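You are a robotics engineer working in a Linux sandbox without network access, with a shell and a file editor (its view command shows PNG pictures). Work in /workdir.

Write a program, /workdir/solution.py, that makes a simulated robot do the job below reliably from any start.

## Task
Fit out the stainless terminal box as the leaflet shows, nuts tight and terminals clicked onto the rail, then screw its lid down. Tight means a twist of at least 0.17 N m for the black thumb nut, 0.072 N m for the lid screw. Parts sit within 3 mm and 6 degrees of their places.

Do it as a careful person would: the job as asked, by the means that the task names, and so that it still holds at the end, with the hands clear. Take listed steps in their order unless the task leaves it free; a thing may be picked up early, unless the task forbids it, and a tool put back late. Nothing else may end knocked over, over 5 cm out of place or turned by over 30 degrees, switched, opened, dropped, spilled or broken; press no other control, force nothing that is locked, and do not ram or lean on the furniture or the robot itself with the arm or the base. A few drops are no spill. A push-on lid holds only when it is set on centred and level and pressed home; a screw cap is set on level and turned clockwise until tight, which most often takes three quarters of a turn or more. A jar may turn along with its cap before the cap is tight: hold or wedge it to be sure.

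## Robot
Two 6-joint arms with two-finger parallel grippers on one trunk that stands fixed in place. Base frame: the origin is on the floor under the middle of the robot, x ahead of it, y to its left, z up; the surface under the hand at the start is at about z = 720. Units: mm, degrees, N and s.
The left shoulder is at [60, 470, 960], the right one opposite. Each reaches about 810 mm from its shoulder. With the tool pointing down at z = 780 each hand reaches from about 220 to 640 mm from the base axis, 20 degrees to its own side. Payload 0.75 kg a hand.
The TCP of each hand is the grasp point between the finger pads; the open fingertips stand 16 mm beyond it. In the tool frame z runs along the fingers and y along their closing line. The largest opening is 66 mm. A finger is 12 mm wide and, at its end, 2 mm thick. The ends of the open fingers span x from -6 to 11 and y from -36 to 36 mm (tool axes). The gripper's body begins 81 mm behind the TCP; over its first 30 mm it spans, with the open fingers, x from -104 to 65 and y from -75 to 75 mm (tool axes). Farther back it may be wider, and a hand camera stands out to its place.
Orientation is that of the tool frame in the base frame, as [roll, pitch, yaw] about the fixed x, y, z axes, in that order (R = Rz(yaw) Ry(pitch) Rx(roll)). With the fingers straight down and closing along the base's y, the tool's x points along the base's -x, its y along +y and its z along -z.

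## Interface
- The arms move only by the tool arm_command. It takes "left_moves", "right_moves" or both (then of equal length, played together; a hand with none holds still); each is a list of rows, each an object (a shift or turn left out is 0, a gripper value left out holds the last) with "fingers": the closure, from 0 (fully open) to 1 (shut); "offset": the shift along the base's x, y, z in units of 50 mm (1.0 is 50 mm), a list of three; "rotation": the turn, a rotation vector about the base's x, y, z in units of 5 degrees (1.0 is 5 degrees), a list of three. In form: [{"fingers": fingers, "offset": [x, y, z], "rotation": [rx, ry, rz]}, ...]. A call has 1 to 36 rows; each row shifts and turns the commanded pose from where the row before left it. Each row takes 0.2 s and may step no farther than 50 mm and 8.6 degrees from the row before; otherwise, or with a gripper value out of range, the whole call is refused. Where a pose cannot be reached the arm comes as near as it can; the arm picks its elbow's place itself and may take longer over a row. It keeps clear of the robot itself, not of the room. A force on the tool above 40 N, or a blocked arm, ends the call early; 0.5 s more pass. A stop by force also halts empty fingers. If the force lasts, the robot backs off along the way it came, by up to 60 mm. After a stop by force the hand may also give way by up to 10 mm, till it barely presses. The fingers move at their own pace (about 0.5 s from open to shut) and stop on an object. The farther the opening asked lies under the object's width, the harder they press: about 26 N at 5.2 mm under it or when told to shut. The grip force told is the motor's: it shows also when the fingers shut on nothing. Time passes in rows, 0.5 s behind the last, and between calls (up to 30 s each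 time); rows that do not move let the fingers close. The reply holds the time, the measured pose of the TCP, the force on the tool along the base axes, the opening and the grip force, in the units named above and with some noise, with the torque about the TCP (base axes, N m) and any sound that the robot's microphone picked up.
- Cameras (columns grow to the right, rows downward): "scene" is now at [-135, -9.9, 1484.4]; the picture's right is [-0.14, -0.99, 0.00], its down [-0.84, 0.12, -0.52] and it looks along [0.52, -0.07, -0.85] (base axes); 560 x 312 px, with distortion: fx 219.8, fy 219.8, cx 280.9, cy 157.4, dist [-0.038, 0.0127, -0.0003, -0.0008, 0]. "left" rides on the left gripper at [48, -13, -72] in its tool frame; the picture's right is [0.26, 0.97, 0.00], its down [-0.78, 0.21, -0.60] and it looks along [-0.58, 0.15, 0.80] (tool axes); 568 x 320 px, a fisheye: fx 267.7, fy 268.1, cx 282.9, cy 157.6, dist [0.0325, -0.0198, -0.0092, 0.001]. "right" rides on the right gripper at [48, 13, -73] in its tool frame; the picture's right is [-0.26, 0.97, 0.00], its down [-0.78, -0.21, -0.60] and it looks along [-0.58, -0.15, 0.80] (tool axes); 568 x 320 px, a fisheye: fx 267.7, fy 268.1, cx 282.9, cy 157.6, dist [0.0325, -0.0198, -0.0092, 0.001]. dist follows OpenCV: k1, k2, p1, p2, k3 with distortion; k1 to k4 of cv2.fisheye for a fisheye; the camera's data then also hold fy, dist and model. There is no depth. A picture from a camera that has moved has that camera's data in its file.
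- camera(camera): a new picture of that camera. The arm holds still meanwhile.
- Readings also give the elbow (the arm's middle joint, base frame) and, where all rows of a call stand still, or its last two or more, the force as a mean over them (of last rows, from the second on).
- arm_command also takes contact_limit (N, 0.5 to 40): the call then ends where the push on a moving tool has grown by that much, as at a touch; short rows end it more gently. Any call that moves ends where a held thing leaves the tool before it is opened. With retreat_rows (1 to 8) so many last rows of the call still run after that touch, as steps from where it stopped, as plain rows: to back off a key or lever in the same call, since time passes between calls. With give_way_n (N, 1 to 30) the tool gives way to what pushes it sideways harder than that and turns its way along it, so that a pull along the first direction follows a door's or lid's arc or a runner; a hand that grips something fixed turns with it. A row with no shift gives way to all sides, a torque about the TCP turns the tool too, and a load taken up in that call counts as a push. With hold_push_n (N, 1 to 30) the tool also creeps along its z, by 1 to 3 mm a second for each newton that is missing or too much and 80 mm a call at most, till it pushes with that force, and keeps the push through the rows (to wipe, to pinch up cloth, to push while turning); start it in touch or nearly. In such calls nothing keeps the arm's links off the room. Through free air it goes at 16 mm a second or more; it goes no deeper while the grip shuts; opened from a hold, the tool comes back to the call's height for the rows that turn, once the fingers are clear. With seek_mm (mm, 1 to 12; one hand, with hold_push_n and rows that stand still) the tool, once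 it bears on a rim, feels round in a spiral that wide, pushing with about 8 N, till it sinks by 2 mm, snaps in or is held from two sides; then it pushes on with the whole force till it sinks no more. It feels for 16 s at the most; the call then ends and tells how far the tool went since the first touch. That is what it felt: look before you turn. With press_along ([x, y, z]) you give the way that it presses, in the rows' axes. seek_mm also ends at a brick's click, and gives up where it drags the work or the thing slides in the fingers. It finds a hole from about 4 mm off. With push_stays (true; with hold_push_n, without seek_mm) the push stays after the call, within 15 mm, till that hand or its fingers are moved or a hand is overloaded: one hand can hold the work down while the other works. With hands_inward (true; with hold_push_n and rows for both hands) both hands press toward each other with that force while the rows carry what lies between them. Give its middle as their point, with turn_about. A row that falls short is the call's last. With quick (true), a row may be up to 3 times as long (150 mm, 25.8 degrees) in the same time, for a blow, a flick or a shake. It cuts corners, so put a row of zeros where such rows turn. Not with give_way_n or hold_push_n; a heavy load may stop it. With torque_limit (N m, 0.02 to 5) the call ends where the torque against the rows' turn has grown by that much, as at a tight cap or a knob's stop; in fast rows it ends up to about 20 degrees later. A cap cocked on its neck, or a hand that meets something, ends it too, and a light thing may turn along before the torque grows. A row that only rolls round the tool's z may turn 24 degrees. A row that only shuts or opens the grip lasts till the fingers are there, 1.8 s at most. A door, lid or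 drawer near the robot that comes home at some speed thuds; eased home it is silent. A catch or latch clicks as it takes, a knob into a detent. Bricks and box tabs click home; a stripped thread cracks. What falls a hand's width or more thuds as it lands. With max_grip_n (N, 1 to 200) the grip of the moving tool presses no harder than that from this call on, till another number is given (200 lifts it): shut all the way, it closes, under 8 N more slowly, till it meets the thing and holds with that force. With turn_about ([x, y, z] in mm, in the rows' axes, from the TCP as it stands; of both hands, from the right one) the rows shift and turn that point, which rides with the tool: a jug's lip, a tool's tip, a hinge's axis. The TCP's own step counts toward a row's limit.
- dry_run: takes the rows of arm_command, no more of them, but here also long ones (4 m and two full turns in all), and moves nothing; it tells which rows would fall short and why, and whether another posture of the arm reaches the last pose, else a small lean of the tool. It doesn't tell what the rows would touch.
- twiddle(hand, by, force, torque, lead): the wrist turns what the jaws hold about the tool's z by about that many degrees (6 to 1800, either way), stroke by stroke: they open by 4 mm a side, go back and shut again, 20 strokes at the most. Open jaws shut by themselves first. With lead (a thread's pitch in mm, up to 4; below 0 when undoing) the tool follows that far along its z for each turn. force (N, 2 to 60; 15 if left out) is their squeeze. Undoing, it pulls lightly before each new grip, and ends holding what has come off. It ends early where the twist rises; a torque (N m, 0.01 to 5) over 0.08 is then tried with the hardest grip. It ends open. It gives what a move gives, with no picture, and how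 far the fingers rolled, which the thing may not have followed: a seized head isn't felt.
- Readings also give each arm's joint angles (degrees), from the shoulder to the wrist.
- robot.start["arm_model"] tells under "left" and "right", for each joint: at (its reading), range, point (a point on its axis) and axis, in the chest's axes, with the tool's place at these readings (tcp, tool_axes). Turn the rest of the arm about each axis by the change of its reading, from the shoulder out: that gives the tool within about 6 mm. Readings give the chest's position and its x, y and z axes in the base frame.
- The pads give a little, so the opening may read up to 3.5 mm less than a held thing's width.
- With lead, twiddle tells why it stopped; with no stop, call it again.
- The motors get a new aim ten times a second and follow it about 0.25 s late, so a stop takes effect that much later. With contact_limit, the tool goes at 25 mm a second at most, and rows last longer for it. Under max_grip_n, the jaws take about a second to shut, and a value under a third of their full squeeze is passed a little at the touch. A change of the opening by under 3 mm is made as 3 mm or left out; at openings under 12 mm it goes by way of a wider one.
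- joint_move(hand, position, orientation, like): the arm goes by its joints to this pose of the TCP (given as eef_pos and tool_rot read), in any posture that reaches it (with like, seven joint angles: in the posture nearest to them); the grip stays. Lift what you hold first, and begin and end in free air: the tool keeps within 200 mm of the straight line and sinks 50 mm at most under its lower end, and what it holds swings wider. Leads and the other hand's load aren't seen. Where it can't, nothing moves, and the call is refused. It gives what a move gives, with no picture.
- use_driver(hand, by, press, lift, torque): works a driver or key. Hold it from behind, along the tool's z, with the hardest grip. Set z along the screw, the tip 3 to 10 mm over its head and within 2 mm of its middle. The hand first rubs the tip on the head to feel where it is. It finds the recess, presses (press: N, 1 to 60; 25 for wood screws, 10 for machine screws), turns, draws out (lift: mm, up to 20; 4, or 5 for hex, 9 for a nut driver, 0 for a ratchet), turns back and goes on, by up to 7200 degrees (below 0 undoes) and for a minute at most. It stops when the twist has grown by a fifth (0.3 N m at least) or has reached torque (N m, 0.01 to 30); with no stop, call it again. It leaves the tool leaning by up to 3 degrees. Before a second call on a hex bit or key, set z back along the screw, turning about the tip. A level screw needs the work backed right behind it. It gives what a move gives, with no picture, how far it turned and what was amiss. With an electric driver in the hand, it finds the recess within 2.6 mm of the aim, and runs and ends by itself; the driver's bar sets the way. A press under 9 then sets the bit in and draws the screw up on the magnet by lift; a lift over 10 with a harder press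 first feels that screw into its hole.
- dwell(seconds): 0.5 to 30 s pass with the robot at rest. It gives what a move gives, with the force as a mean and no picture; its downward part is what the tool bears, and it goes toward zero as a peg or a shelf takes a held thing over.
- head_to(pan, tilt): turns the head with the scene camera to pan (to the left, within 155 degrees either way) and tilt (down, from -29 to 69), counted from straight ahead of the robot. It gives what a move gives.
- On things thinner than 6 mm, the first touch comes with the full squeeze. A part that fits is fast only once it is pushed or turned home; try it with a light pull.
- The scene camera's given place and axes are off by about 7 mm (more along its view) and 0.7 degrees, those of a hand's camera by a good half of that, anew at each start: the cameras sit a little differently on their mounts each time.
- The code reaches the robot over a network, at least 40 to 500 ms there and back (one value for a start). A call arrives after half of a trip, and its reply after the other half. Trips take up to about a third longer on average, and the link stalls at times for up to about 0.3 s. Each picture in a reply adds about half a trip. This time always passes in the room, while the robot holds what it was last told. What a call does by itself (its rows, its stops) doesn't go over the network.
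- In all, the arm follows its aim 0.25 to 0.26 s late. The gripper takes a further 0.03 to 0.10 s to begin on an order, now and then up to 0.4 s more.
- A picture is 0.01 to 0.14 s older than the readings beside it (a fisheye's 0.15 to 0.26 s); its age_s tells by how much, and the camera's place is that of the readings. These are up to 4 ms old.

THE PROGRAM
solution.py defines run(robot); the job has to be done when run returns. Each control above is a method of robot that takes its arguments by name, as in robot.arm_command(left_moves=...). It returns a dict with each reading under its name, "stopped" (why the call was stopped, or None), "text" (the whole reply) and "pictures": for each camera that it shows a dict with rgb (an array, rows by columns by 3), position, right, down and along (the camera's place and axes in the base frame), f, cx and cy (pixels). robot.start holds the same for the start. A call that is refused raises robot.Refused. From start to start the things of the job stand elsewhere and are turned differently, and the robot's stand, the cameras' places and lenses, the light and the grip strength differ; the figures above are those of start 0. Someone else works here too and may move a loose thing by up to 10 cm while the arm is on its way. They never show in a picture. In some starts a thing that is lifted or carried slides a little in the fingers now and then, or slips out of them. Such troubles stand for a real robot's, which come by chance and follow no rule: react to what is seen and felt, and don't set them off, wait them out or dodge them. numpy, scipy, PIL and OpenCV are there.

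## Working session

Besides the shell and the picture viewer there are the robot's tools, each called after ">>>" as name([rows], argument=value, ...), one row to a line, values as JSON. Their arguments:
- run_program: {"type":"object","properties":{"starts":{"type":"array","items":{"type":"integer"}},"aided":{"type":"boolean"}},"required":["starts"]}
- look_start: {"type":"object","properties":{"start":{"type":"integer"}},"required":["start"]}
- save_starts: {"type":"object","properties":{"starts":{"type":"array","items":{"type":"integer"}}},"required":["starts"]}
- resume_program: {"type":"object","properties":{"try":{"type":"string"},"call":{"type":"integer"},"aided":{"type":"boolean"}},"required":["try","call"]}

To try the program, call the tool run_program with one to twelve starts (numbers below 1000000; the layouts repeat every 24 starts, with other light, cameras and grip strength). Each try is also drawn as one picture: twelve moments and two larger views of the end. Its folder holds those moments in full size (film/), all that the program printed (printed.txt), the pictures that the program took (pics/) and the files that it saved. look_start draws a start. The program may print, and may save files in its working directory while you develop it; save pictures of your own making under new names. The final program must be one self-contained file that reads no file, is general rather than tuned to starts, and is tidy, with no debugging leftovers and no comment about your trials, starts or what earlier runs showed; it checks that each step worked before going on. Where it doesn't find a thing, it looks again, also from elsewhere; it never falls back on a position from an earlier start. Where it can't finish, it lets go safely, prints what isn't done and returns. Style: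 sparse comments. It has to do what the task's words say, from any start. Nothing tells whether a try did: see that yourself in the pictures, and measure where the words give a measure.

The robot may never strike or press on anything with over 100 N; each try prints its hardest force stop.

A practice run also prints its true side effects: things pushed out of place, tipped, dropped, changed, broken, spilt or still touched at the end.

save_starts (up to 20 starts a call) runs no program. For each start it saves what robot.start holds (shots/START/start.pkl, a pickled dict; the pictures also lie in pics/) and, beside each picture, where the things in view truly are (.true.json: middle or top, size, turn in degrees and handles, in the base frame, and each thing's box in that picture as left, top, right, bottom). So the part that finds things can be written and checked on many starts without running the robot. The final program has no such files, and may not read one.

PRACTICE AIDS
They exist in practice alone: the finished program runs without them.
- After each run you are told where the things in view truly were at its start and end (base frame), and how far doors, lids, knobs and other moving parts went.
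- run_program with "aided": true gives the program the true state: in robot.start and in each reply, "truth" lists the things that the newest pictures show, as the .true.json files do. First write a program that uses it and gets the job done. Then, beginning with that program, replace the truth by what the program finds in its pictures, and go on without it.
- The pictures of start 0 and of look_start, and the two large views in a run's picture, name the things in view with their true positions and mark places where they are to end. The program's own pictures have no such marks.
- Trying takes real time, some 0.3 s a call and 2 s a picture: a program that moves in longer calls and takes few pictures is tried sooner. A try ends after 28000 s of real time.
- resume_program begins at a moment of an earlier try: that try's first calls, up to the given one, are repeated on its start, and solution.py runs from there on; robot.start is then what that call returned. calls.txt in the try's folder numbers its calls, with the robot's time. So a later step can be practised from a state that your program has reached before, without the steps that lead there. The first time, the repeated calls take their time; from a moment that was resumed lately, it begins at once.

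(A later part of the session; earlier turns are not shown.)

```bash
cd /workdir && cat src/f_see.py
```

```text
# ---------------------------------------------------------------- pictures

CHROMA = {"plain": (0.39, 0.0), "green": (-0.35, -0.6), "blue": (-0.1, 0.53), "red": (1.4, -0.07), "orange": (1.03, -0.9)}


def smooth(image, sigma):
    return cv2.GaussianBlur(image.astype(np.float32), (0, 0), sigma)


def grow(mask, radius):
    return cv2.dilate(mask.astype(np.uint8), cv2.getStructuringElement(cv2.MORPH_ELLIPSE, (2 * radius + 1,) * 2)) > 0


class View:
    """A picture with the frame of its camera; screens are the (model, frame) pairs of the robot in it."""

    def __init__(self, picture, eye, screens=()):
        self.rgb, self.eye, self.screens = np.asarray(picture["rgb"]), eye, list(screens)
        self.f = np.array([picture["f"], picture.get("fy", picture["f"])])
        self.c = np.array([picture["cx"], picture["cy"]])
        self.fisheye = picture.get("model") == "fisheye"
        k = np.asarray(picture.get("dist", np.zeros(5)), float)
        self.bend = np.r_[(k[:4] if self.fisheye else k[[0, 1, 4]])[::-1], 1]
        self.size = np.array(self.rgb.shape[1::-1])
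        self.image = smooth(self.rgb, 0.6)
        self.noise = 1.5 * np.median(np.linalg.norm(np.diff(self.image[::4], axis=1), axis=2))

    def pixels(self, Q):
        """Where points of the camera's frame fall."""
        r = np.hypot(Q[..., 0], Q[..., 1]) + 1e-9
        t = np.minimum(np.arctan2(r, Q[..., 2]), 1.25 if self.fisheye else 1.05)
        t = t if self.fisheye else np.tan(t)
        return Q[..., :2] * (t * np.polyval(self.bend, t * t) / r)[..., None] * self.f + self.c

    def project(self, W):
        return self.pixels(apply(inv(self.eye.pose()), W))

    def rays(self, U):
        x = (U - self.c) / self.f
        t = d = np.linalg.norm(x, axis=-1, keepdims=True) + 1e-9
        for _ in range(5):
            t = d / np.polyval(self.bend, t * t)
        t = t if self.fisheye else np.arctan(t)
        return np.concatenate([np.sin(t) * x / d, np.cos(t)], -1) @ self.eye.pose()[:3, :3].T

    def on_level(self, U, z):
        eye, rays = self.eye.pose()[:3, 3], self.rays(U)
        return eye + rays * (z - eye[2]) / np.minimum(rays[..., 2:], -0.05)

    def inside(self, U, margin=3):
        ok = ((U > margin) & (U < self.size - 1 - margin)).all(-1)
        return ok & (np.linalg.norm((U - self.c) / self.f, axis=-1) < 1.02) if self.fisheye else ok

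    def distance(self, point):
        return np.linalg.norm(point - self.eye.pose()[:3, 3])

    def faces(self, thing):
        Q = apply(inv(self.eye.pose()), thing.middle())
        reach = thing.model.radius / np.linalg.norm(Q)
        return reach > 0.7 or (Q[2] > 0 and self.inside(self.pixels(Q), -1.2 * reach * self.f[0]) if reach < 0.2
                               else self.inside(self.project(apply(thing.pose(), thing.model.corners))).any())

    def silhouette(self, model, T, corner=(0, 0), size=None, zoom=1):
        mask = np.zeros((self.size if size is None else size)[::-1] * zoom, np.uint8)
        M = inv(self.eye.pose()) @ T
        for solid in model.solids:
            Q = apply(M, solid.points)
            if model.radius > 40:
                Q = ((Q[:, None] + Q) / 2).reshape(-1, 3)
            Q = Q[Q[:, 2] > 0]
            if len(Q) > 2:
                U = (self.pixels(Q) - corner + 0.5) * zoom - 0.5
                cv2.fillConvexPoly(mask, cv2.convexHull(np.round(U * 16).astype(np.int32)), 255, cv2.LINE_8, 4)
        return cv2.resize(mask, None, fx=1 / zoom, fy=1 / zoom, interpolation=cv2.INTER_AREA).astype(np.float32) / 255

    @cached_property
    def grid(self):
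        return np.stack(np.meshgrid(*map(np.arange, self.size)), -1).astype(np.float32)

    @cached_property
    def blind(self):
        return grow(sum((self.silhouette(m, f.pose()) for m, f in self.screens), ~self.inside(self.grid, 0)) > 0, 3)

    @cached_property
    def tones(self):
        """Log red/green, blue/green and brightness against the mat nearby, and the mat itself."""
        log = np.log(self.image + 4)
        tones = np.dstack([log[..., 0] - log[..., 1], log[..., 2] - log[..., 1], log[..., 1]])
        mat = (np.abs(tones[..., 0] + 0.44) < 0.24) & (np.abs(tones[..., 1] - 0.03) < 0.24) & (self.image[..., 1] > 45)
        mat = ~grow(~mat, 2)
        usual = np.median(tones[mat], axis=0) if mat.sum() > 200 else np.array([-0.41, 0.01, 4.9])
        small = cv2.resize(np.dstack([(tones - usual) * mat[..., None], mat]).astype(np.float32), None, fx=0.25, fy=0.25, interpolation=cv2.INTER_AREA)
        near = cv2.resize(smooth(small, 7), tuple(self.size))
        return (tones - usual - near[..., :3] / (near[..., 3:] + 0.02)).astype(np.float32), mat

    def evidence(self, colour):
        """How much each pixel looks like a part of this colour, from 0 to 1."""
        u, v, light = np.moveaxis(self.tones[0], 2, 0)
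        a, b = CHROMA.get(colour, CHROMA["plain"])
        share, off = (u * a + v * b) / (a * a + b * b), np.abs(u * b - v * a) / np.hypot(a, b)
        found = np.clip(2.5 * share - (0.45 if colour == "steel" else 0.75), 0, 1) * (share < 2) * np.clip(2 - off / (0.11 + 0.14 * np.hypot(a, b)), 0, 1)
        return np.maximum(found, (light < -1.2) & (colour not in CHROMA)).astype(np.float32)

    @cached_property
    def edge_maps(self):
        """For eight directions of the normal: how clearly an edge runs through each pixel."""
        gx, gy = (cv2.Sobel(self.image, -1, *d) / 8 for d in ((1, 0), (0, 1)))
        xx, xy, yy = (gx * gx).sum(2), (gx * gy).sum(2), (gy * gy).sum(2)
        across = [np.sqrt(np.abs(xx * np.cos(a) ** 2 + xy * np.sin(2 * a) + yy * np.sin(a) ** 2)) for a in np.arange(8) * np.pi / 8]
        return np.array([np.maximum(across[i] - across[i - 4], 0) / (across[i] + 5 + self.noise) for i in range(8)], np.float32)

    def nearest_edges(self, U, normals, window):
        """Offset and strength of the likeliest edge along each normal."""
        s = np.arange(-np.ceil(window.max()) - 1, np.ceil(window.max()) + 1.1, 0.5)
        X = U[:, None] + s[:, None] * normals[:, None]
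        along = normals[:, None, ::-1] * (1, -1)
        profile = sum(cv2.remap(self.image, (X + k * along).astype(np.float32), None, cv2.INTER_CUBIC, borderMode=cv2.BORDER_REPLICATE)
                      for k in (-0.8, 0, 0.8)) / 3
        slope = np.linalg.norm(profile[:, 2:] - profile[:, :-2], axis=2)
        left, mid, right, s = slope[:, :-2], slope[:, 1:-1], slope[:, 2:], s[2:-2]
        score = np.minimum(mid, 20 + 0.1 * mid) * (mid >= left) * (mid > right) * np.exp(-(s / window[:, None]) ** 2) * (np.abs(s) <= window[:, None])
        at = np.arange(len(U)), score.argmax(1)
        fine = 0.25 * (left[at] - right[at]) / np.minimum(left[at] - 2 * mid[at] + right[at], -1e-6)
        return s[at[1]] + np.clip(fine, -0.3, 0.3), mid[at] * (score[at] > 0)


# ---------------------------------------------------------------- fitting a part's edges

def edge_points(view, model, T, screens, most=500):
    """Points of the model's edges that the camera sees, with their directions and outward senses."""
    eye = view.eye.pose()[:3, 3]
    I = inv(T)
    own = apply(I, eye)
    limb, axis = model.limbs(own)
    P, D = np.r_[model.P, limb], np.r_[model.T, axis]
    slack = np.r_[np.full(len(model.P), 0.25), np.full(len(limb), 3.0)]
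    U, normals = view_normals(view, T, P, D)
    sight = P - own
    reach = np.linalg.norm(sight, axis=1)
    k = np.flatnonzero(view.inside(U) & (np.abs((sight * D).sum(1)) < 0.96 * reach))
    k = k[model.entry(own, sight[k]) > 1 - slack[k] / reach[k]]
    k = k[np.unique(np.c_[U[k] // 2, np.arctan2(*normals[k].T) % np.pi * 2 // 1], axis=0, return_index=True)[1]]
    k = k[::len(k) // (2 * most) + 1]
    sides = [view.rays(U[k] + s * normals[k]) for s in (0.5, -0.5, 2.5, -2.5)]
    clear = np.ones(len(k), bool)
    for other, frame in screens:
        J = inv(frame.pose())
        for rays in sides[2:]:
            clear &= other.entry(apply(J, eye), rays @ J[:3, :3].T) > reach[k] - 1.5
    ahead, behind = (np.isfinite(model.entry(own, rays @ I[:3, :3].T)) for rays in sides[:2])
    outward = behind.astype(float) - ahead
    return P[k][clear], D[k][clear], outward[clear]


def view_normals(view, T, P, D):
    M = inv(view.eye.pose()) @ T
    U = view.pixels(apply(M, P))
    return U, unit(view.pixels(apply(M, P + 0.1 * D)) - U)[:, ::-1] * (-1, 1)


def pixel_jacobian(view, T, P):
    """Pixels per nudge of the part, for each point: n x 2 x 6."""
    W = apply(T, P)
    moved = view.project(W + 0.01 * np.eye(4, 3)[:, None])
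    G = np.moveaxis(moved[:3] - moved[3], 0, 2) / 0.01
    return np.concatenate([G, np.radians(np.cross((W - T[:3, 3])[:, None], G))], 2)


def rough_fits(view, T, P, D, doubt, budget=12000, keep=3):
    """The nudges, out of a grid over the doubt, that best lay the points on edges."""
    P, D = P[::len(P) // 110 + 1], D[::len(P) // 110 + 1]
    root = np.linalg.cholesky(doubt + 1e-9 * np.eye(6))
    _, size, modes = np.linalg.svd(pixel_jacobian(view, T, P).reshape(-1, 6) @ root / np.sqrt(len(P)), full_matrices=False)
    step = next(s for s in 1.5 * 1.15 ** np.arange(60) if np.prod(2 * (3.2 * size // s) + 1) < budget)
    counts = (3.2 * size // step).astype(int)
    grid = np.stack(np.meshgrid(*[np.arange(-n, n + 1) for n in counts], indexing="ij"), -1).reshape(-1, 6)
    weird = ((grid * step / size) ** 2).sum(1)
    grid, weird = grid[weird < 14], weird[weird < 14]
    nudges = (grid * step / size) @ modes @ root.T
    I = inv(view.eye.pose())
    R = I[:3, :3] @ Rotation.from_rotvec(nudges[:, 3:], degrees=True).as_matrix() @ T[:3, :3]
    U = view.pixels((P @ np.swapaxes(R, 1, 2) + apply(I, T[:3, 3] + nudges[:, :3])[:, None]).astype(np.float32))
    U = np.clip(U.round().astype(np.int32), 0, view.size - 1)
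    normals = view_normals(view, T, P, D)[1]
    facing = np.round(np.arctan2(normals[:, 1], normals[:, 0]) * 8 / np.pi).astype(int) % 8
    maps = view.edge_maps
    if step > 2.2:
        maps = np.array([cv2.dilate(m, np.ones((2 * int(step / 2.2) + 1,) * 2, np.uint8)) for m in maps])
    score = maps[facing, U[..., 1], U[..., 0]].mean(1) - 0.004 * weird
    found = []
    for _ in range(keep):
        best = score.argmax()
        if np.isfinite(score[best]):
            found.append(nudges[best])
            score[np.abs(grid - grid[best]).max(1) < 2] = -np.inf
    return found, step


class Fit:
    """A pose of a model laid on the edges of a picture, starting from T nudged by d."""

    def __init__(self, view, T, points, doubt, d=np.zeros(6), first=3.0):
        P, D, outward = points
        prior = np.zeros((7, 7))
        prior[:6, :6], prior[6, 6] = np.linalg.inv(doubt + 1e-6 * np.eye(6)), 1 / 0.2 ** 2
        x = np.r_[d, 0.0]
        for window in [w for w in (7.0, 4.5, 3.0, 2.0) if w < first * 1.3] + [1.5, 1.5]:
            now = nudge(T, x[:6])
            U, normals = view_normals(view, now, P, D)
            offset, strength = view.nearest_edges(U, normals, np.full(len(P), window))
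            J = np.c_[np.einsum("ni,nij->nj", normals, pixel_jacobian(view, now, P)), outward]
            seen = offset + J[:, :6] @ x[:6]
            trust = np.clip((strength - 1 - view.noise) / 16, 0, 1)
            for _ in range(3):
                miss = seen - J @ x
                weight = trust / (1 + (miss / (0.25 * window)) ** 2) / (0.35 * window) ** 2
                information, pull = J.T @ (J * weight[:, None]), J.T @ (weight * seen)
                x = np.linalg.solve(information + prior, pull)
        good = np.clip(3 * trust, 0, 1) * (np.abs(seen - J @ x) < 0.7)
        self.quality = np.average(good, weights=0.4 + np.abs(outward))
        self.d, self.pose, self.oddness = x[:6], nudge(T, x[:6]), x @ prior @ x
        share = information[:6, 6] / (information[6, 6] + prior[6, 6])
        self.information = information[:6, :6] - np.outer(share, information[6, :6]) + 1e-6 * np.eye(6)
        self.z = np.linalg.solve(self.information, pull[:6] - share * pull[6])


def track(view, frame, model, screens, least=0.5, search=True, budget=12000, keep=3):
    """Corrects the belief by the model's edges; None where too little of it is in sight."""
    T, H = frame.pose(), frame.against(view.eye)
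    doubt = H @ frame.belief.P @ H.T
    points = edge_points(view, model, T, screens)
    if len(points[0]) < 16:
        return None
    J = pixel_jacobian(view, T, points[0])
    blur = np.sqrt(np.einsum("nij,jk,nik->", J, doubt, J) / len(J))
    if blur < 1.0 or not search:
        fits = [Fit(view, T, points, doubt, first=min(3.0, 1.2 + 2 * blur))]
    else:
        nudges, step = rough_fits(view, T, *points[:2], doubt, budget, keep)
        fits = []
        for d in nudges:
            points = edge_points(view, model, nudge(T, d), screens) if blur > 2.5 else points
            if len(points[0]) >= 16:
                fits.append(Fit(view, T, points, doubt, d, step))
    fit = max(fits, key=lambda f: f.quality - 0.004 * f.oddness, default=None)
    if fit is None or fit.quality < least or fit.oddness > 30:
        return False
    sight = apply(T, model.middle) - view.eye.pose()[:3, 3]
    far = np.linalg.norm(sight)
    noise = spread(0.05 + 0.0007 * far, 0.05 + 0.06 * far / model.radius)
    noise[:3, :3] += 0.003 ** 2 * np.outer(sight, sight)
    frame.belief.observe(H, np.linalg.solve(np.eye(6) + fit.information @ noise, fit.information), fit.z)
    return True


# ---------------------------------------------------------------- finding a part by its colour and outline

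class Patch:
    """The evidence for one colour round a place in a picture."""

    def __init__(self, view, evidence, hidden, centre, half):
        self.view, self.size, self.corner = view, np.array([2 * half + 1] * 2), np.round(centre).astype(int) - half
        move = np.array([[1, 0, -self.corner[0]], [0, 1, -self.corner[1]]], np.float32)
        self.open = cv2.warpAffine((~hidden).astype(np.float32), move, tuple(self.size))
        self.evidence = cv2.warpAffine(evidence, move, tuple(self.size)) * self.open

    def match(self, model, T, slide=0):
        """How well the silhouette fits, at the best of small shifts, and that shift."""
        shape = self.view.silhouette(model, T, self.corner + slide, self.size - 2 * slide, 3 if self.size[0] < 90 else 1)
        area = shape.sum() + 1e-6
        rim = grow(shape > 0.3, int(2 + np.sqrt(area) / 9)) - shape
        if slide:
            hit, spill, seen = (cv2.matchTemplate(a, b, cv2.TM_CCORR) for a, b in ((self.evidence, shape), (self.evidence, rim), (self.open, shape)))
        else:
            hit, spill, seen = (np.atleast_2d((a * b).sum()) for a, b in ((self.evidence, shape), (self.evidence, rim), (self.open, shape)))
        score = hit / (np.maximum(seen, 0.75 * area) + np.maximum(spill, 0) + 0.1 * (area - seen))
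        at = np.unravel_index(score.argmax(), score.shape)
        return score[at], np.array(at[::-1]) - slide


def recognise(view, kind, evidence, hidden, centre, area, level=TABLE):
    """Score and pose of the resting part that best explains the blob at a pixel."""
    model = kind.model
    span = model.radius * view.f[0] / view.distance(view.on_level(centre, level + model.middle[2])) * (1.15 if view.fisheye else 1.4)
    slide = int(3 + 0.35 * span)
    patch = Patch(view, evidence, hidden, centre, int(1.15 * span) + slide + 3)
    tried = []
    for n, rest in enumerate(kind.rests):
        z = level + apply(rest, model.middle)[2]
        place = view.on_level(centre, z)
        upright = abs(rest[2, 2]) > 0.99
        yaws = np.arange(0, 360 / len(kind.twins) if upright else 360, 12)[:1 if upright and kind.twins is ANY_TURN else None]
        for yaw in yaws:
            T = shift(place[0], place[1], level) @ spin(z=yaw) @ rest
            if yaw == 0 and area < 0.3 * view.silhouette(model, T, patch.corner, patch.size).sum():
                break
            score, moved = patch.match(model, T, slide)
            tried.append((score - 0.04 * min(n, 1), shift(*view.on_level(centre + moved, z) - place) @ T))
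            if yaw == 60 and max(t[0] for t in tried[-6:]) < 0.35 and kind.model.radius < 40:
                break
    best = (0.0, None)
    for score, T in sorted(tried, key=lambda t: -t[0])[:4]:
        points = edge_points(view, model, T, view.screens)
        if score > 0.45 and len(points[0]) >= 12:
            fit = Fit(view, T, points, spread(4, 4, 0.3, 0.3, 0.3, 8))
            better = patch.match(model, fit.pose)[0]
            total = (0.75 * max(better, score - 0.03) + 0.25 * fit.quality) - 0.03 * (abs(abs(T[2, 2]) - abs(kind.rests[0][2, 2])) > 0.5)
            best = max(best, (total, fit.pose if better > score - 0.08 else T), key=lambda b: b[0])
    return best


def blobs(evidence, hidden, least):
    """Middle and area of each patch of evidence, the largest first."""
    mask = cv2.morphologyEx(((evidence > 0.5) & ~hidden).astype(np.uint8), cv2.MORPH_CLOSE, np.ones((3, 3), np.uint8))
    _, labels, stats, middles = cv2.connectedComponentsWithStats(mask)
    order = [i for i in np.argsort(-stats[:, 4]) if i and stats[i, 4] >= least]
    return [(middles[i], labels == i) for i in order[:25]]
```

```bash
cd /workdir && cat harness.py exp4.py exp.py p1.py p1b.py; ls
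```

```text
"""Development only: logging, overlays, saved states, watchdog."""
import os,sys,time,threading,pickle,io,traceback
import numpy as np, cv2
import job, dev
from job import *
T0=time.time(); LOG=None; R=None
def say(*a):
    LOG.write(f"{R.n} {R.t:.0f} "+' '.join(str(x) for x in a)+'\n'); LOG.flush()
def f1(v,n=1): return '['+' '.join(f'{x:.{n}f}' for x in np.ravel(v))+']'
class Spy:
    def __init__(s,robot,n=0): s.r=robot; s.start=robot.start; s.Refused=robot.Refused; s.n=n; s.t=0; s.rec=[]; s.pics=0; s.side=None
    def __getattr__(s,name):
        fn=getattr(s.r,name)
        def call(**k):
            if time.time()-T0>s.limit: raise SystemExit('time limit')
            s.n+=1
            try: o=fn(**k)
            except s.Refused as e: say('REFUSED',name,str(e)[:200]); raise
            s.t=o.get('time',s.t); s.pics+=name=='camera'
            if name=='camera' and o.get('truth'):
                tr=o['truth']['things'] if isinstance(o['truth'],dict) else o['truth']
                tr=[u for u in tr if u['foot_top_z'][0]>721 and 'driver' not in u['name']]
                if tr: say('  TRUE',' | '.join(f"{u['name'][-9:]} {f1(u['centre'],0)} y{u['yaw']:.0f} t{u['tilt']}" for u in tr))
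            if name!='camera':
                t=o.get('text','')
                extra=[l for l in t.split('\n') if l and not any(l.startswith(p) for p in ('time','left_','right_','chest','head','left joints','right joints')) and 'joints allow' not in l and 'stops so far' not in l]
                if extra or o.get('stopped'): say('  TEXT',name,o.get('stopped'),' / '.join(extra)[:400])
            return o
        return call
SHARED={id(v):k for k,v in vars(job).items() if isinstance(v,Kind)}
SHARED.update({id(v.model):k+'.model' for k,v in vars(job).items() if isinstance(v,Kind)})
def dumps(b):
    f=io.BytesIO(); p=pickle.Pickler(f); p.persistent_id=lambda o:'robot' if o is b.robot else 'none' if o is getattr(b,'view',0) else SHARED.get(id(o)); 
    for v in b.lenses.values():
        for k in ('grid','blind'): v.__dict__.pop(k,None)
        v.image=v.rgb=v.source=None
    p.dump(b); return f.getvalue()
def loads(data,robot):
    u=pickle.Unpickler(io.BytesIO(data)); u.persistent_load=lambda k:robot if k=='robot' else None if k=='none' else eval(k,vars(job)); return u.load()
def save(b,tag=''):
    open(f'state_{R.n}.pkl','wb').write(dumps(b)); say('STATE',R.n,tag)
def wrap_method(cls,name,after=None,before=None):
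    fn=getattr(cls,name)
    def w(self,*a,**k):
        if before: before(self,*a,**k)
        try: r=fn(self,*a,**k)
        except Trouble as e:
            if not getattr(e,'told',0): say('TROUBLE in',name,':',e); e.told=1
            raise
        if after: after(r,self,*a,**k)
        return r
    setattr(cls,name,w)
def lean(T): return f'{np.degrees(np.arcsin(T[2,0])):.0f}'
DUMPS=[0]
def install():
    study=Bench.study
    def st(b,view,first=(),find=False,strict=False):
        t=time.process_time(); data=dumps(b); was={id(u) for u in b.known()}; dev.tracks()
        r=study(b,view,first,find,strict)
        new=[f'+{u}{f1(u.middle(),0)}' for u in b.known() if id(u) not in was]+[f'-{u}' for u in b.things if id(u) in was and u.parent is None]
        h=view.arm.held
        say(f'  look {view.arm.side[0]} {time.process_time()-t:.1f}s',dev.tracks()[:200],*new,('inhand '+f1(gap(h.local,inv(view.arm.grasp.tool)))) if h else '')
        cv2.imwrite(f'ov/{R.n:04d}.jpg',dev.draw(view,b),[cv2.IMWRITE_JPEG_QUALITY,80])
        if (ALL or not all(r.get(u) for u in first) or any(x[0]=='-' for x in new)) and DUMPS[0]<(400 if ALL else 40):
            DUMPS[0]+=1; pickle.dump((data,view.arm.side,view.source,[b.things.index(u) for u in first],find,strict),open(f'ov/{R.n:04d}.pkl','wb'))
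        return r
    Bench.study=st
    init=View.__init__
    def vi(s,picture,*a,**k): init(s,picture,*a,**k); s.source=picture if s.rgb is not None and not isinstance(s,dict) else None
    View.__init__=vi
    send=Arm.send
    def sd(a,aims,*x,**k):
        q0=a.q
        try: send(a,aims,*x,**k)
        finally: R.rec.append((R.n,a.side,q0,np.array(aims[-1]),a.q,a.sag(a.q),a.lag.copy(),a.reply[a.side+'_ft_force'],a.reply[a.side+'_torque'],a.width,a.opening,a.load,len(aims)))
    Arm.send=sd
    wrap_method(Arm,'line',lambda r,a,T,*x,**k:say('   line',f1(gap(a.pose(),T))))
    wrap_method(Arm,'settle',lambda r,a,T,*x,**k:say('   settle',r,f1(gap(a.pose(),T))))
    wrap_method(Arm,'jaws',lambda r,a,o,**k:say(f'   jaws {o:.1f} -> {a.width} {a.reply[a.side+"_grip_force"]}N'))
    wrap_method(Handler,'go',lambda r,b,a,q,*x,**k:say('  go',a.side[0],f1(q,0),f1(gap(a.pose(),a.poses(q)))))
    wrap_method(Handler,'pick',before=lambda b,t,m:say(f' PICK {t} {f1(t.middle(),0)} {m.arm.side} cost {m.cost:.1f} lean {lean(t.pose()@m.twin@m.grasp.tool)} w {m.grasp.width:.0f} final {m.final} square {m.grasp.square}'))
    wrap_method(Handler,'set_down',before=lambda b,a,p:say(f' SET {f1(p[:3,3],0)} lean {lean(p@a.grasp.tool)}'))
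    wrap_method(Job,'lower',lambda r,b,a,s,to,*x,**k:say(f'  lower to {to:.1f}: {r} h {b.height(a.held,s):.1f}',f1(gap(a.held.pose(),s.pose()@a.twin))))
    wrap_method(Job,'wiggle',lambda r,b,a,s,*x,**k:say(f'  wiggle {x}: h {b.height(a.held,s):.1f}',f1(gap(a.held.pose(),s.pose()@a.twin))))
    for n in ('fetch','search','calibrate','locate','recover','lift_clear'): wrap_method(Handler,n)
    for n in ('insert',): wrap_method(Job,n)
    wrap_method(Job,'press',lambda r,b,a,f:say(f'  press {f}: {r}'))
    wrap_method(Job,'check',lambda r,b,a,t,s:say(f'  CHECK {t}',f1(gap(t.within(s.frame),s.local))))
    for n in [n for n in vars(Job) if n.startswith(('fit_','start_','tighten_'))]:
        wrap_method(Job,n,lambda r,b,*a,n=n:(say('DONE',n,*a,'lags',*[f1(u.lag[:,0],2) for u in b.arms]),save(b)),lambda b,*a,n=n:say('STEP',n,*a))
    bs=job.best_stroke
    def bs2(*a): r=bs(*a); say(f' STROKE {r[1].side} cost {r[0]:.1f} span {r[3][0]-r[3][-1]} lean {lean(r[2].tool)}'); return r
    job.best_stroke=bs2
    tw=Arm.twist
    def tw2(a): r=tw(a); say(f'   twist {r:.3f} lag6 {(a.aim-a.q)[5]:.2f} w {a.width} g {a.reply[a.side+"_grip_force"]} tip',f1(apply(a.pose(),TIP))); return r
    Arm.twist=tw2
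ALL=False
def main(robot,task,limit=1500,state=None,all_looks=False):
    global LOG,R,ALL
    ALL=all_looks
    t=threading.Timer(limit+200,lambda:os._exit(3)); t.daemon=True; t.start()
    os.makedirs('ov',exist_ok=True); LOG=open('log.txt','w'); R=Spy(robot,int(state.split('_')[-1][:-4]) if state else 0); R.limit=limit
    install(); n=int(os.getcwd().split('start')[-1].split('_')[0]); b=None
    try:
        b=loads(open('/workdir/runs/'+state,'rb').read(),R) if state else Job(R)
        task(b,n)
    except BaseException as e:
        say(traceback.format_exc()[-1500:]); print('ENDED:',repr(e)[:200])
        if b: save(b,'at the end')
    finally:
        t.cancel(); pickle.dump(R.rec,open('rec.pkl','wb')); print(f'calls {R.n} pics {R.pics} robot {R.t:.0f}s real {time.time()-T0:.0f}s cpu {time.process_time():.0f}s')
from exp import *
def part(b,n,pick,tries=3):
    opening(b,n,lambda b:b.parts[:-2])
    for name,step in b.steps():
        if any(p in name for p in pick):
            try: b.attempt(step,tries)
            except Trouble as e: say('GAVE UP',name,e); print('GAVE UP',name); return
    say('ALL DONE')
PLAN={3:('plate','rail','nut'),6:('plate','rail','nut'),2:('plate','rail','nut'),4:('the lid','screw'),9:('the lid','screw'),16:('the lid','screw'),5:('entry','the lid','screw'),
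 8:('plate','rail','terminal'),11:('plate','rail','terminal'),18:('plate','rail','terminal'),17:('entry','the lid','screw')}
def task(b,n): part(b,n,PLAN[n])
from harness import *
import harness
from dev import compare,truth
def opening(b,n,need):
    b.begin(); say('begun',[f1(a.joints.offset) for a in b.arms])
    b.search(lambda:all(t.parent for t in need(b)),380)
    say('missing',[str(u) for u in b.things if u.parent is None],compare(b,truth(n))); save(b,'surveyed')
def feel(arm,tag):
    r=arm.reply; F=np.array(r[arm.side+'_ft_force']); M=np.array(r[arm.side+'_torque']); T,ax,pt=chain(arm.q)
    tau=np.cross(ax,T[:3,3]-pt)@F/1000+ax@M
    say(f'   FEEL {tag} w {arm.width} g {r[arm.side+"_grip_force"]} F',f1(F),'tau',f1(tau,2),'lag',f1(arm.aim-arm.q-arm.sag(arm.q),2),'tip',f1(apply(arm.pose(),TIP)))
def plate(b):
    s=Seat(b.box,shift(z=POST_TOP),9,60,shift(z=13)@spin(x=5))
    m=b.fetch([b.plate],lambda:[s.pose()],5); arm=m.arm; arm.twin=np.eye(4)
    for i in range(3):
        feel(arm,'plate'); b.recheck(arm); arm.line(shift(z=10)@arm.pose(),learn=False,rest=3)
    b.go(arm,arm.solve(b.aim(arm,s,s.clear))); feel(arm,'over'); b.recheck(arm,b.box)
    save(b,'plate offered'); b.insert(arm,s); b.lower(arm,s,-4); b.look(arm,[b.box,b.plate]); b.leave(arm,s,17); b.look(arm,[b.box,b.plate]); save(b,'plate in')
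def rail(b,z=PLATE_TOP):
    s=Seat(b.box,shift(z=z),30-z,45)
    arm=b.offer([b.rail],s); save(b,'rail offered'); b.insert(arm,s); b.lower(arm,s,0); b.leave(arm,s,43); b.look(arm,[b.box,b.rail]); save(b,'rail in')
def around(arm,axis,degrees,step=6):
    T=arm.pose(); n=max(1,int(round(abs(degrees)/step)))
    return arm.solve(np.array([shift(*axis)@spin(z=a)@shift(*-axis)@T for a in np.linspace(0,degrees,n+1)[1:]]))
def start_thread(b,arm,s):
    t=arm.held; axis=s.pose()[:3,3]
    feel(arm,'before'); arm.follow([arm.q],2,push=-3*EZ); feel(arm,'pressed'); b.look(arm,[b.box,t])
    for i in range(2):
        arm.follow(around(arm,axis,-30),1,push=-3*EZ); feel(arm,'turned')
    b.look(arm,[b.box,t]); arm.follow([arm.q],2,push=3*EZ); feel(arm,'pulled'); b.look(arm,[b.box,t]); arm.follow([arm.q],2,push=-3*EZ); feel(arm,'pressed')
    b.let_go(arm,s.frame,arm.grasp.width+8); t.fitted=True; t.loosen(spread(1,2)); b.back_off(arm,t,30); b.look(arm,[b.box,t]); save(b,'started'); return t
def turning(b,t,s,grasps,follow,strokes,limit,grip):
    ter=b.terrain(t); opening=grasps[0].width+8
    def centre(): return shift(*s.pose()[:2,3],t.pose()[2,3] if follow else s.pose()[2,3])
    cost,arm,g,yaws=best_stroke(ter,b.arms,s.pose()@shift(z=0),grasps,opening); R0=pose(R=s.pose()[:3,:3])
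    say('STROKE',arm.side,f'{cost:.1f}',yaws[0],yaws[-1],'lean',lean(g.tool))
    tools=lambda:np.array([centre()@R0@spin(z=a)@g.tool for a in yaws])
    arm.opening=opening; b.go(arm,b.hover(ter,arm,tools()[0],30)); b.look(arm,[b.box,t]); arm.line(tools()[0]); hard=0; total=0
    for k in range(strokes):
        arm.settle(tools()[0],1.2,0.8,2,tries=2); path=arm.solve(tools())
        arm.jaws(0,max_grip_n=grip); feel(arm,f'shut {k}'); lag=0
        step=10 if not hard and k>1 else 4
        for i in range(1,len(path),step):
            arm.follow(path[i:i+step],learn=False); total+=6*len(path[i:i+step]); feel(arm,f'turn {total}'); lag=abs((arm.aim-arm.q)[5])
            if lag>limit or arm.heard('crack'): hard+=1; break
        arm.follow([arm.q],learn=False); arm.jaws(opening)
        back=arm.solve(tools())[:min(i+step,len(path))][::-1]
        arm.follow(back[1::4].tolist()+[back[-1]],1)
        if k%2==0 or hard: t.loosen(spread(.1,.1,1,.1,.1,.1)); b.look(arm,[b.box,t]); say('  HEIGHT',f1(gap(t.pose(),s.pose())[:3]))
        if hard: save(b,'hard'); return arm,tools,g
    save(b,'turned'); return arm,tools,g
def clutch(b,t,arm,tools,opening,grips):
    for grip in grips:
        arm.settle(tools()[0],1.2,0.8,2,tries=2); path=arm.solve(tools()); arm.jaws(0,max_grip_n=grip); feel(arm,f'shut at {grip}')
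        for i in range(1,min(9,len(path)-1),2):
            arm.follow(path[i:i+2],learn=False); feel(arm,f'clutch {i*6+6}')
        arm.follow([arm.q],learn=False); arm.jaws(opening); arm.follow(path[:i+1][::-1],1); b.look(arm,[b.box,t])
    arm.jaws(opening,max_grip_n=200); b.back_off(arm,t); save(b,'clutched')
def nut(b,i,z=RAIL_FLOOR):
    s=Seat(b.box,shift(*STUDS[i],z),30-z,40)
    arm=b.offer([t for t in b.nuts if not t.fitted],s,7,4); save(b,'nut offered'); b.line_up(arm,s); b.lower(arm,s,0,3); t=start_thread(b,arm,s)
    arm,tools,g=turning(b,t,s,low_grip(0,0,18,24),True,24,1.6,12); clutch(b,t,arm,tools,32,(6,12,200))
def lid(b):
    s=Seat(b.box,shift(z=66),7.5,30)
    arm=b.offer([b.lid],s); save(b,'lid offered'); b.insert(arm,s); b.lower(arm,s,-2); b.leave(arm,s,30); b.look(arm,[b.box,b.lid]); save(b,'lid on')
def screw(b,i):
    s=Seat(b.box,shift(*LID_HOLES[i],76.5),10.5,28,shift(z=7))
    arm=b.offer([t for t in b.screws if not t.fitted],s,11,4); save(b,'screw offered'); b.insert(arm,s,2); b.lower(arm,s,0,3); t=start_thread(b,arm,s)
    s=Seat(b.box,s.local,0,0)
    arm,tools,g=turning(b,t,s,low_grip(0,0,.8,8),False,24,1.0,200); clutch(b,t,arm,tools,16,(12,200,200))
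def terminal(b,i,z=22):
    s=Seat(b.box,shift(-52+13*i,0,z),5,40)
    arm=b.offer([t for t in b.terminals if not t.fitted and t.colour==ROW[i]],s); save(b,'terminal offered'); b.line_up(arm,s); b.lower(arm,s,0,3); feel(arm,'on rail'); b.look(arm,[b.box,arm.held]); q=arm.q
    for f in (4,8,12,16,20,25,30):
        arm.follow([q],1,push=-f*EZ); feel(arm,f'press {f}')
        if arm.heard('click'): break
    b.recheck(arm,b.box); arm.follow([arm.q]*2,1,push=[-5*EZ,0*EZ]); feel(arm,'eased'); b.leave(arm,s,59); b.look(arm,[b.box]); save(b,'terminal in')
def first(b,n):
    if n==3: opening(b,n,lambda b:b.parts[:-2]); plate(b); rail(b); nut(b,1)
    if n==6: PLATE.grasps=grip((0,39.8,9),EY,12,leans=range(-45,50,5)); opening(b,n,lambda b:b.parts[:-2]); plate(b); rail(b); terminal(b,0)
    if n==4: SCREW.grasps=[g for g in SCREW.grasps if g.tool[2,0]<0.1 or g.tool[2,0]>.9]; opening(b,n,lambda b:b.parts[:-2]); lid(b); screw(b,1)
    if n==10: opening(b,n,lambda b:b.parts[:-2]); lid(b); screw(b,0)
    if n==11: opening(b,n,lambda b:b.parts[:-2]); rail(b,9); nut(b,1,10.5)
    if n==8: opening(b,n,lambda b:b.parts[:-2]); rail(b,9); terminal(b,0,19); terminal(b,1,19)
from dev import *
import sys
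BOXES={0:(465,-50),1:(465,-100),2:(415,-100),5:(515,50),8:(465,-50),9:(465,-50),13:(565,-100),15:(515,-100),23:(515,-100),16:(415,100),17:(415,0),22:(415,0),21:(515,-50)}
BOXES.update({k:(465,50) for k in (3,4,6,7,10,12)}); BOXES.update({k:(465,0) for k in (11,14,18,19,20)})
LEAF=pickle.load(open('/workdir/leaf.pkl','rb'))
import os; BIG=os.environ.get('BIG')
def staged(s,cls=Bench):
    b=cls(Fake(s)); x,y=BOXES[s%24]; Z=spread(0,0)
    b.box.reset(b.world,shift(x,y,TABLE)@spin(z=-90),Z); b.leaflet.reset(b.world,shift(x,y,0)@LEAF.get(s%24,shift(240,0,TABLE)),Z)
    b.strip.reset(b.world,shift(x+80,y-265,TABLE)@spin(z=-90),Z); b.stand.reset(b.world,shift(x,y-385,TABLE),Z)
    for t in truth(s):
        n=NAME.get(t['name'],t['name']); c=[u for u in b.parts if str(u)==n and u.parent is None]
        if c:
            u=c[0]; rest=u.kind.rests[1 if u.kind is TERMINAL and t['tilt']<45 else 0]
            u.reset(b.world,shift(*t['centre'][:2],TABLE)@spin(z=t['yaw'])@rest,Z)
    return b
def seats(b):
    yield b.plate,shift(z=22)@spin(x=7)
    yield b.rail,shift(z=12)
    for n,(x,y) in zip(b.nuts,STUDS): yield n,shift(x,y,13.5)
    for i,t in enumerate(b.terminals): yield t,shift(-52+13*i,0,22)
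    for e,x in zip(b.entries,NOTCHES): yield e,shift(x,-76.25,39.5)
    yield b.lid,shift(z=64.5)
if __name__=='__main__':
  for s in map(int,sys.argv[1:]):
    b=staged(s); t0=time.time(); out=[]
    for th,L in seats(b):
        if th.parent is None: continue
        if BIG and th.kind.mass<.05: th.local=b.box.pose()@L; continue
        goals=[b.box.pose()@L@w for w in th.kind.twins]; txt=''
        for n in range(4):
            ter=Terrain([t for t in b.known() if t is not th],b.box)
            m=plan(ter,b.arms,th,goals,5)
            if not np.isfinite(m.cost): txt+='FAIL'+str(th.middle()[:2].round()); break
            A=th.pose()@m.twin@m.grasp.tool; P=goals[m.place] if m.final else m.place; B=P@m.grasp.tool
            txt+=(f'[{m.cost:.0f}]' if n==0 else '')+f"{m.arm.side[0].upper()}{'' if m.grasp.square else '*'}{np.degrees(np.arcsin(A[2,0])):.0f}>{np.degrees(np.arcsin(B[2,0])):.0f} "
            th.local=P
            if m.final: break
        th.local=goals[0] if th is not b.plate else b.box.pose()@shift(z=9)
        if "FAIL" in txt or "*" in txt or th.kind.mass>.05: out.append(str(th)[:3]+txt.strip())
    print(s,round(time.time()-t0),' | '.join(out),flush=True)
from p1 import *
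rng=np.random.default_rng(0)
for s in map(int,sys.argv[1:]):
    b=staged(s); t0=time.time(); out=[]
    for th,L in seats(b):
        if th.parent is None: continue
        if BIG and th.kind.mass<.05: th.local=b.box.pose()@L; continue
        goals=[b.box.pose()@L@w for w in th.kind.twins]; txt=''
        for n in range(7):
            ter=Terrain([t for t in b.known() if t is not th],b.box)
            m=plan(ter,b.arms,th,goals,5)
            if not np.isfinite(m.cost) and th.model.radius<40: m=plan_skew(ter,b.arms,th,rng)
            if not np.isfinite(m.cost):
                c,a,T,way=plan_drag(ter,b.arms,th,rng)
                if not np.isfinite(c): txt+='FAIL'+str(th.middle()[:2].round()); break
                txt+=f'DRAG{th.middle()[:2].round()}{a.side[0]}{way[:2].round()}c{c:.0f}t{np.degrees(np.arccos(-T[2,2])):.0f} '; th.local=shift(*way)@th.local; continue
            A=th.pose()@m.twin@m.grasp.approach; P=goals[m.place] if m.final else m.place; B=P@m.grasp.tool
            txt+=(f'[{m.cost:.0f}]' if n==0 else '')+f"{m.arm.side[0].upper()}{'' if m.grasp.square else f'*r{np.degrees(np.arcsin(A[2,1])):.0f}/'}{np.degrees(np.arcsin(A[2,0])):.0f}>{np.degrees(np.arcsin(B[2,0])):.0f} "
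            if th is b.plate and not m.final: txt+=str(P[:2,3].round())
            th.local=P
            if m.final: break
        else: txt+='LOOP'
        th.local=goals[0] if th is not b.plate else b.box.pose()@shift(z=9)
        if "FAIL" in txt or "*" in txt or 'DRAG' in txt or th.kind.mass>.05: out.append(str(th)[:3]+txt.strip())
    print(s,round(time.time()-t0),' | '.join(out),flush=True)
__pycache__
a_geom.py
ba.py
ba0.pkl
ba1.pkl
ba2.pkl
build.sh
c1.py
cal1.py
cal2.py
crop.py
data.py
dev.py
ed.py
exp.py
exp2.py
exp3.py
exp4.py
f0.py
f1.py
f2.py
f3.py
fing.pkl
g1.py
g2.py
g3.py
harness.py
id1.py
id2.py
id3.py
id4.py
job.py
k1.py
k2.py
k3.py
k4.py
k5.py
kin0.py
leaf.pkl
mont.py
ov.py
p1.py
p1b.py
p2.py
p3.py
p4.py
p5.py
p6.py
p7.py
pics
r1.py
r2.py
r3.py
rec.py
runs
s1.py
s1b.py
s2.py
shapes0.py
shots
sm.py
solution.py
src
src_017
start0
t1.py
t2.py
t3.py
t4.py
t5.py
t6.py
t7.py
t8.py
t9.py
tw.py
v
xlib.py
z1.py
z2.py
```

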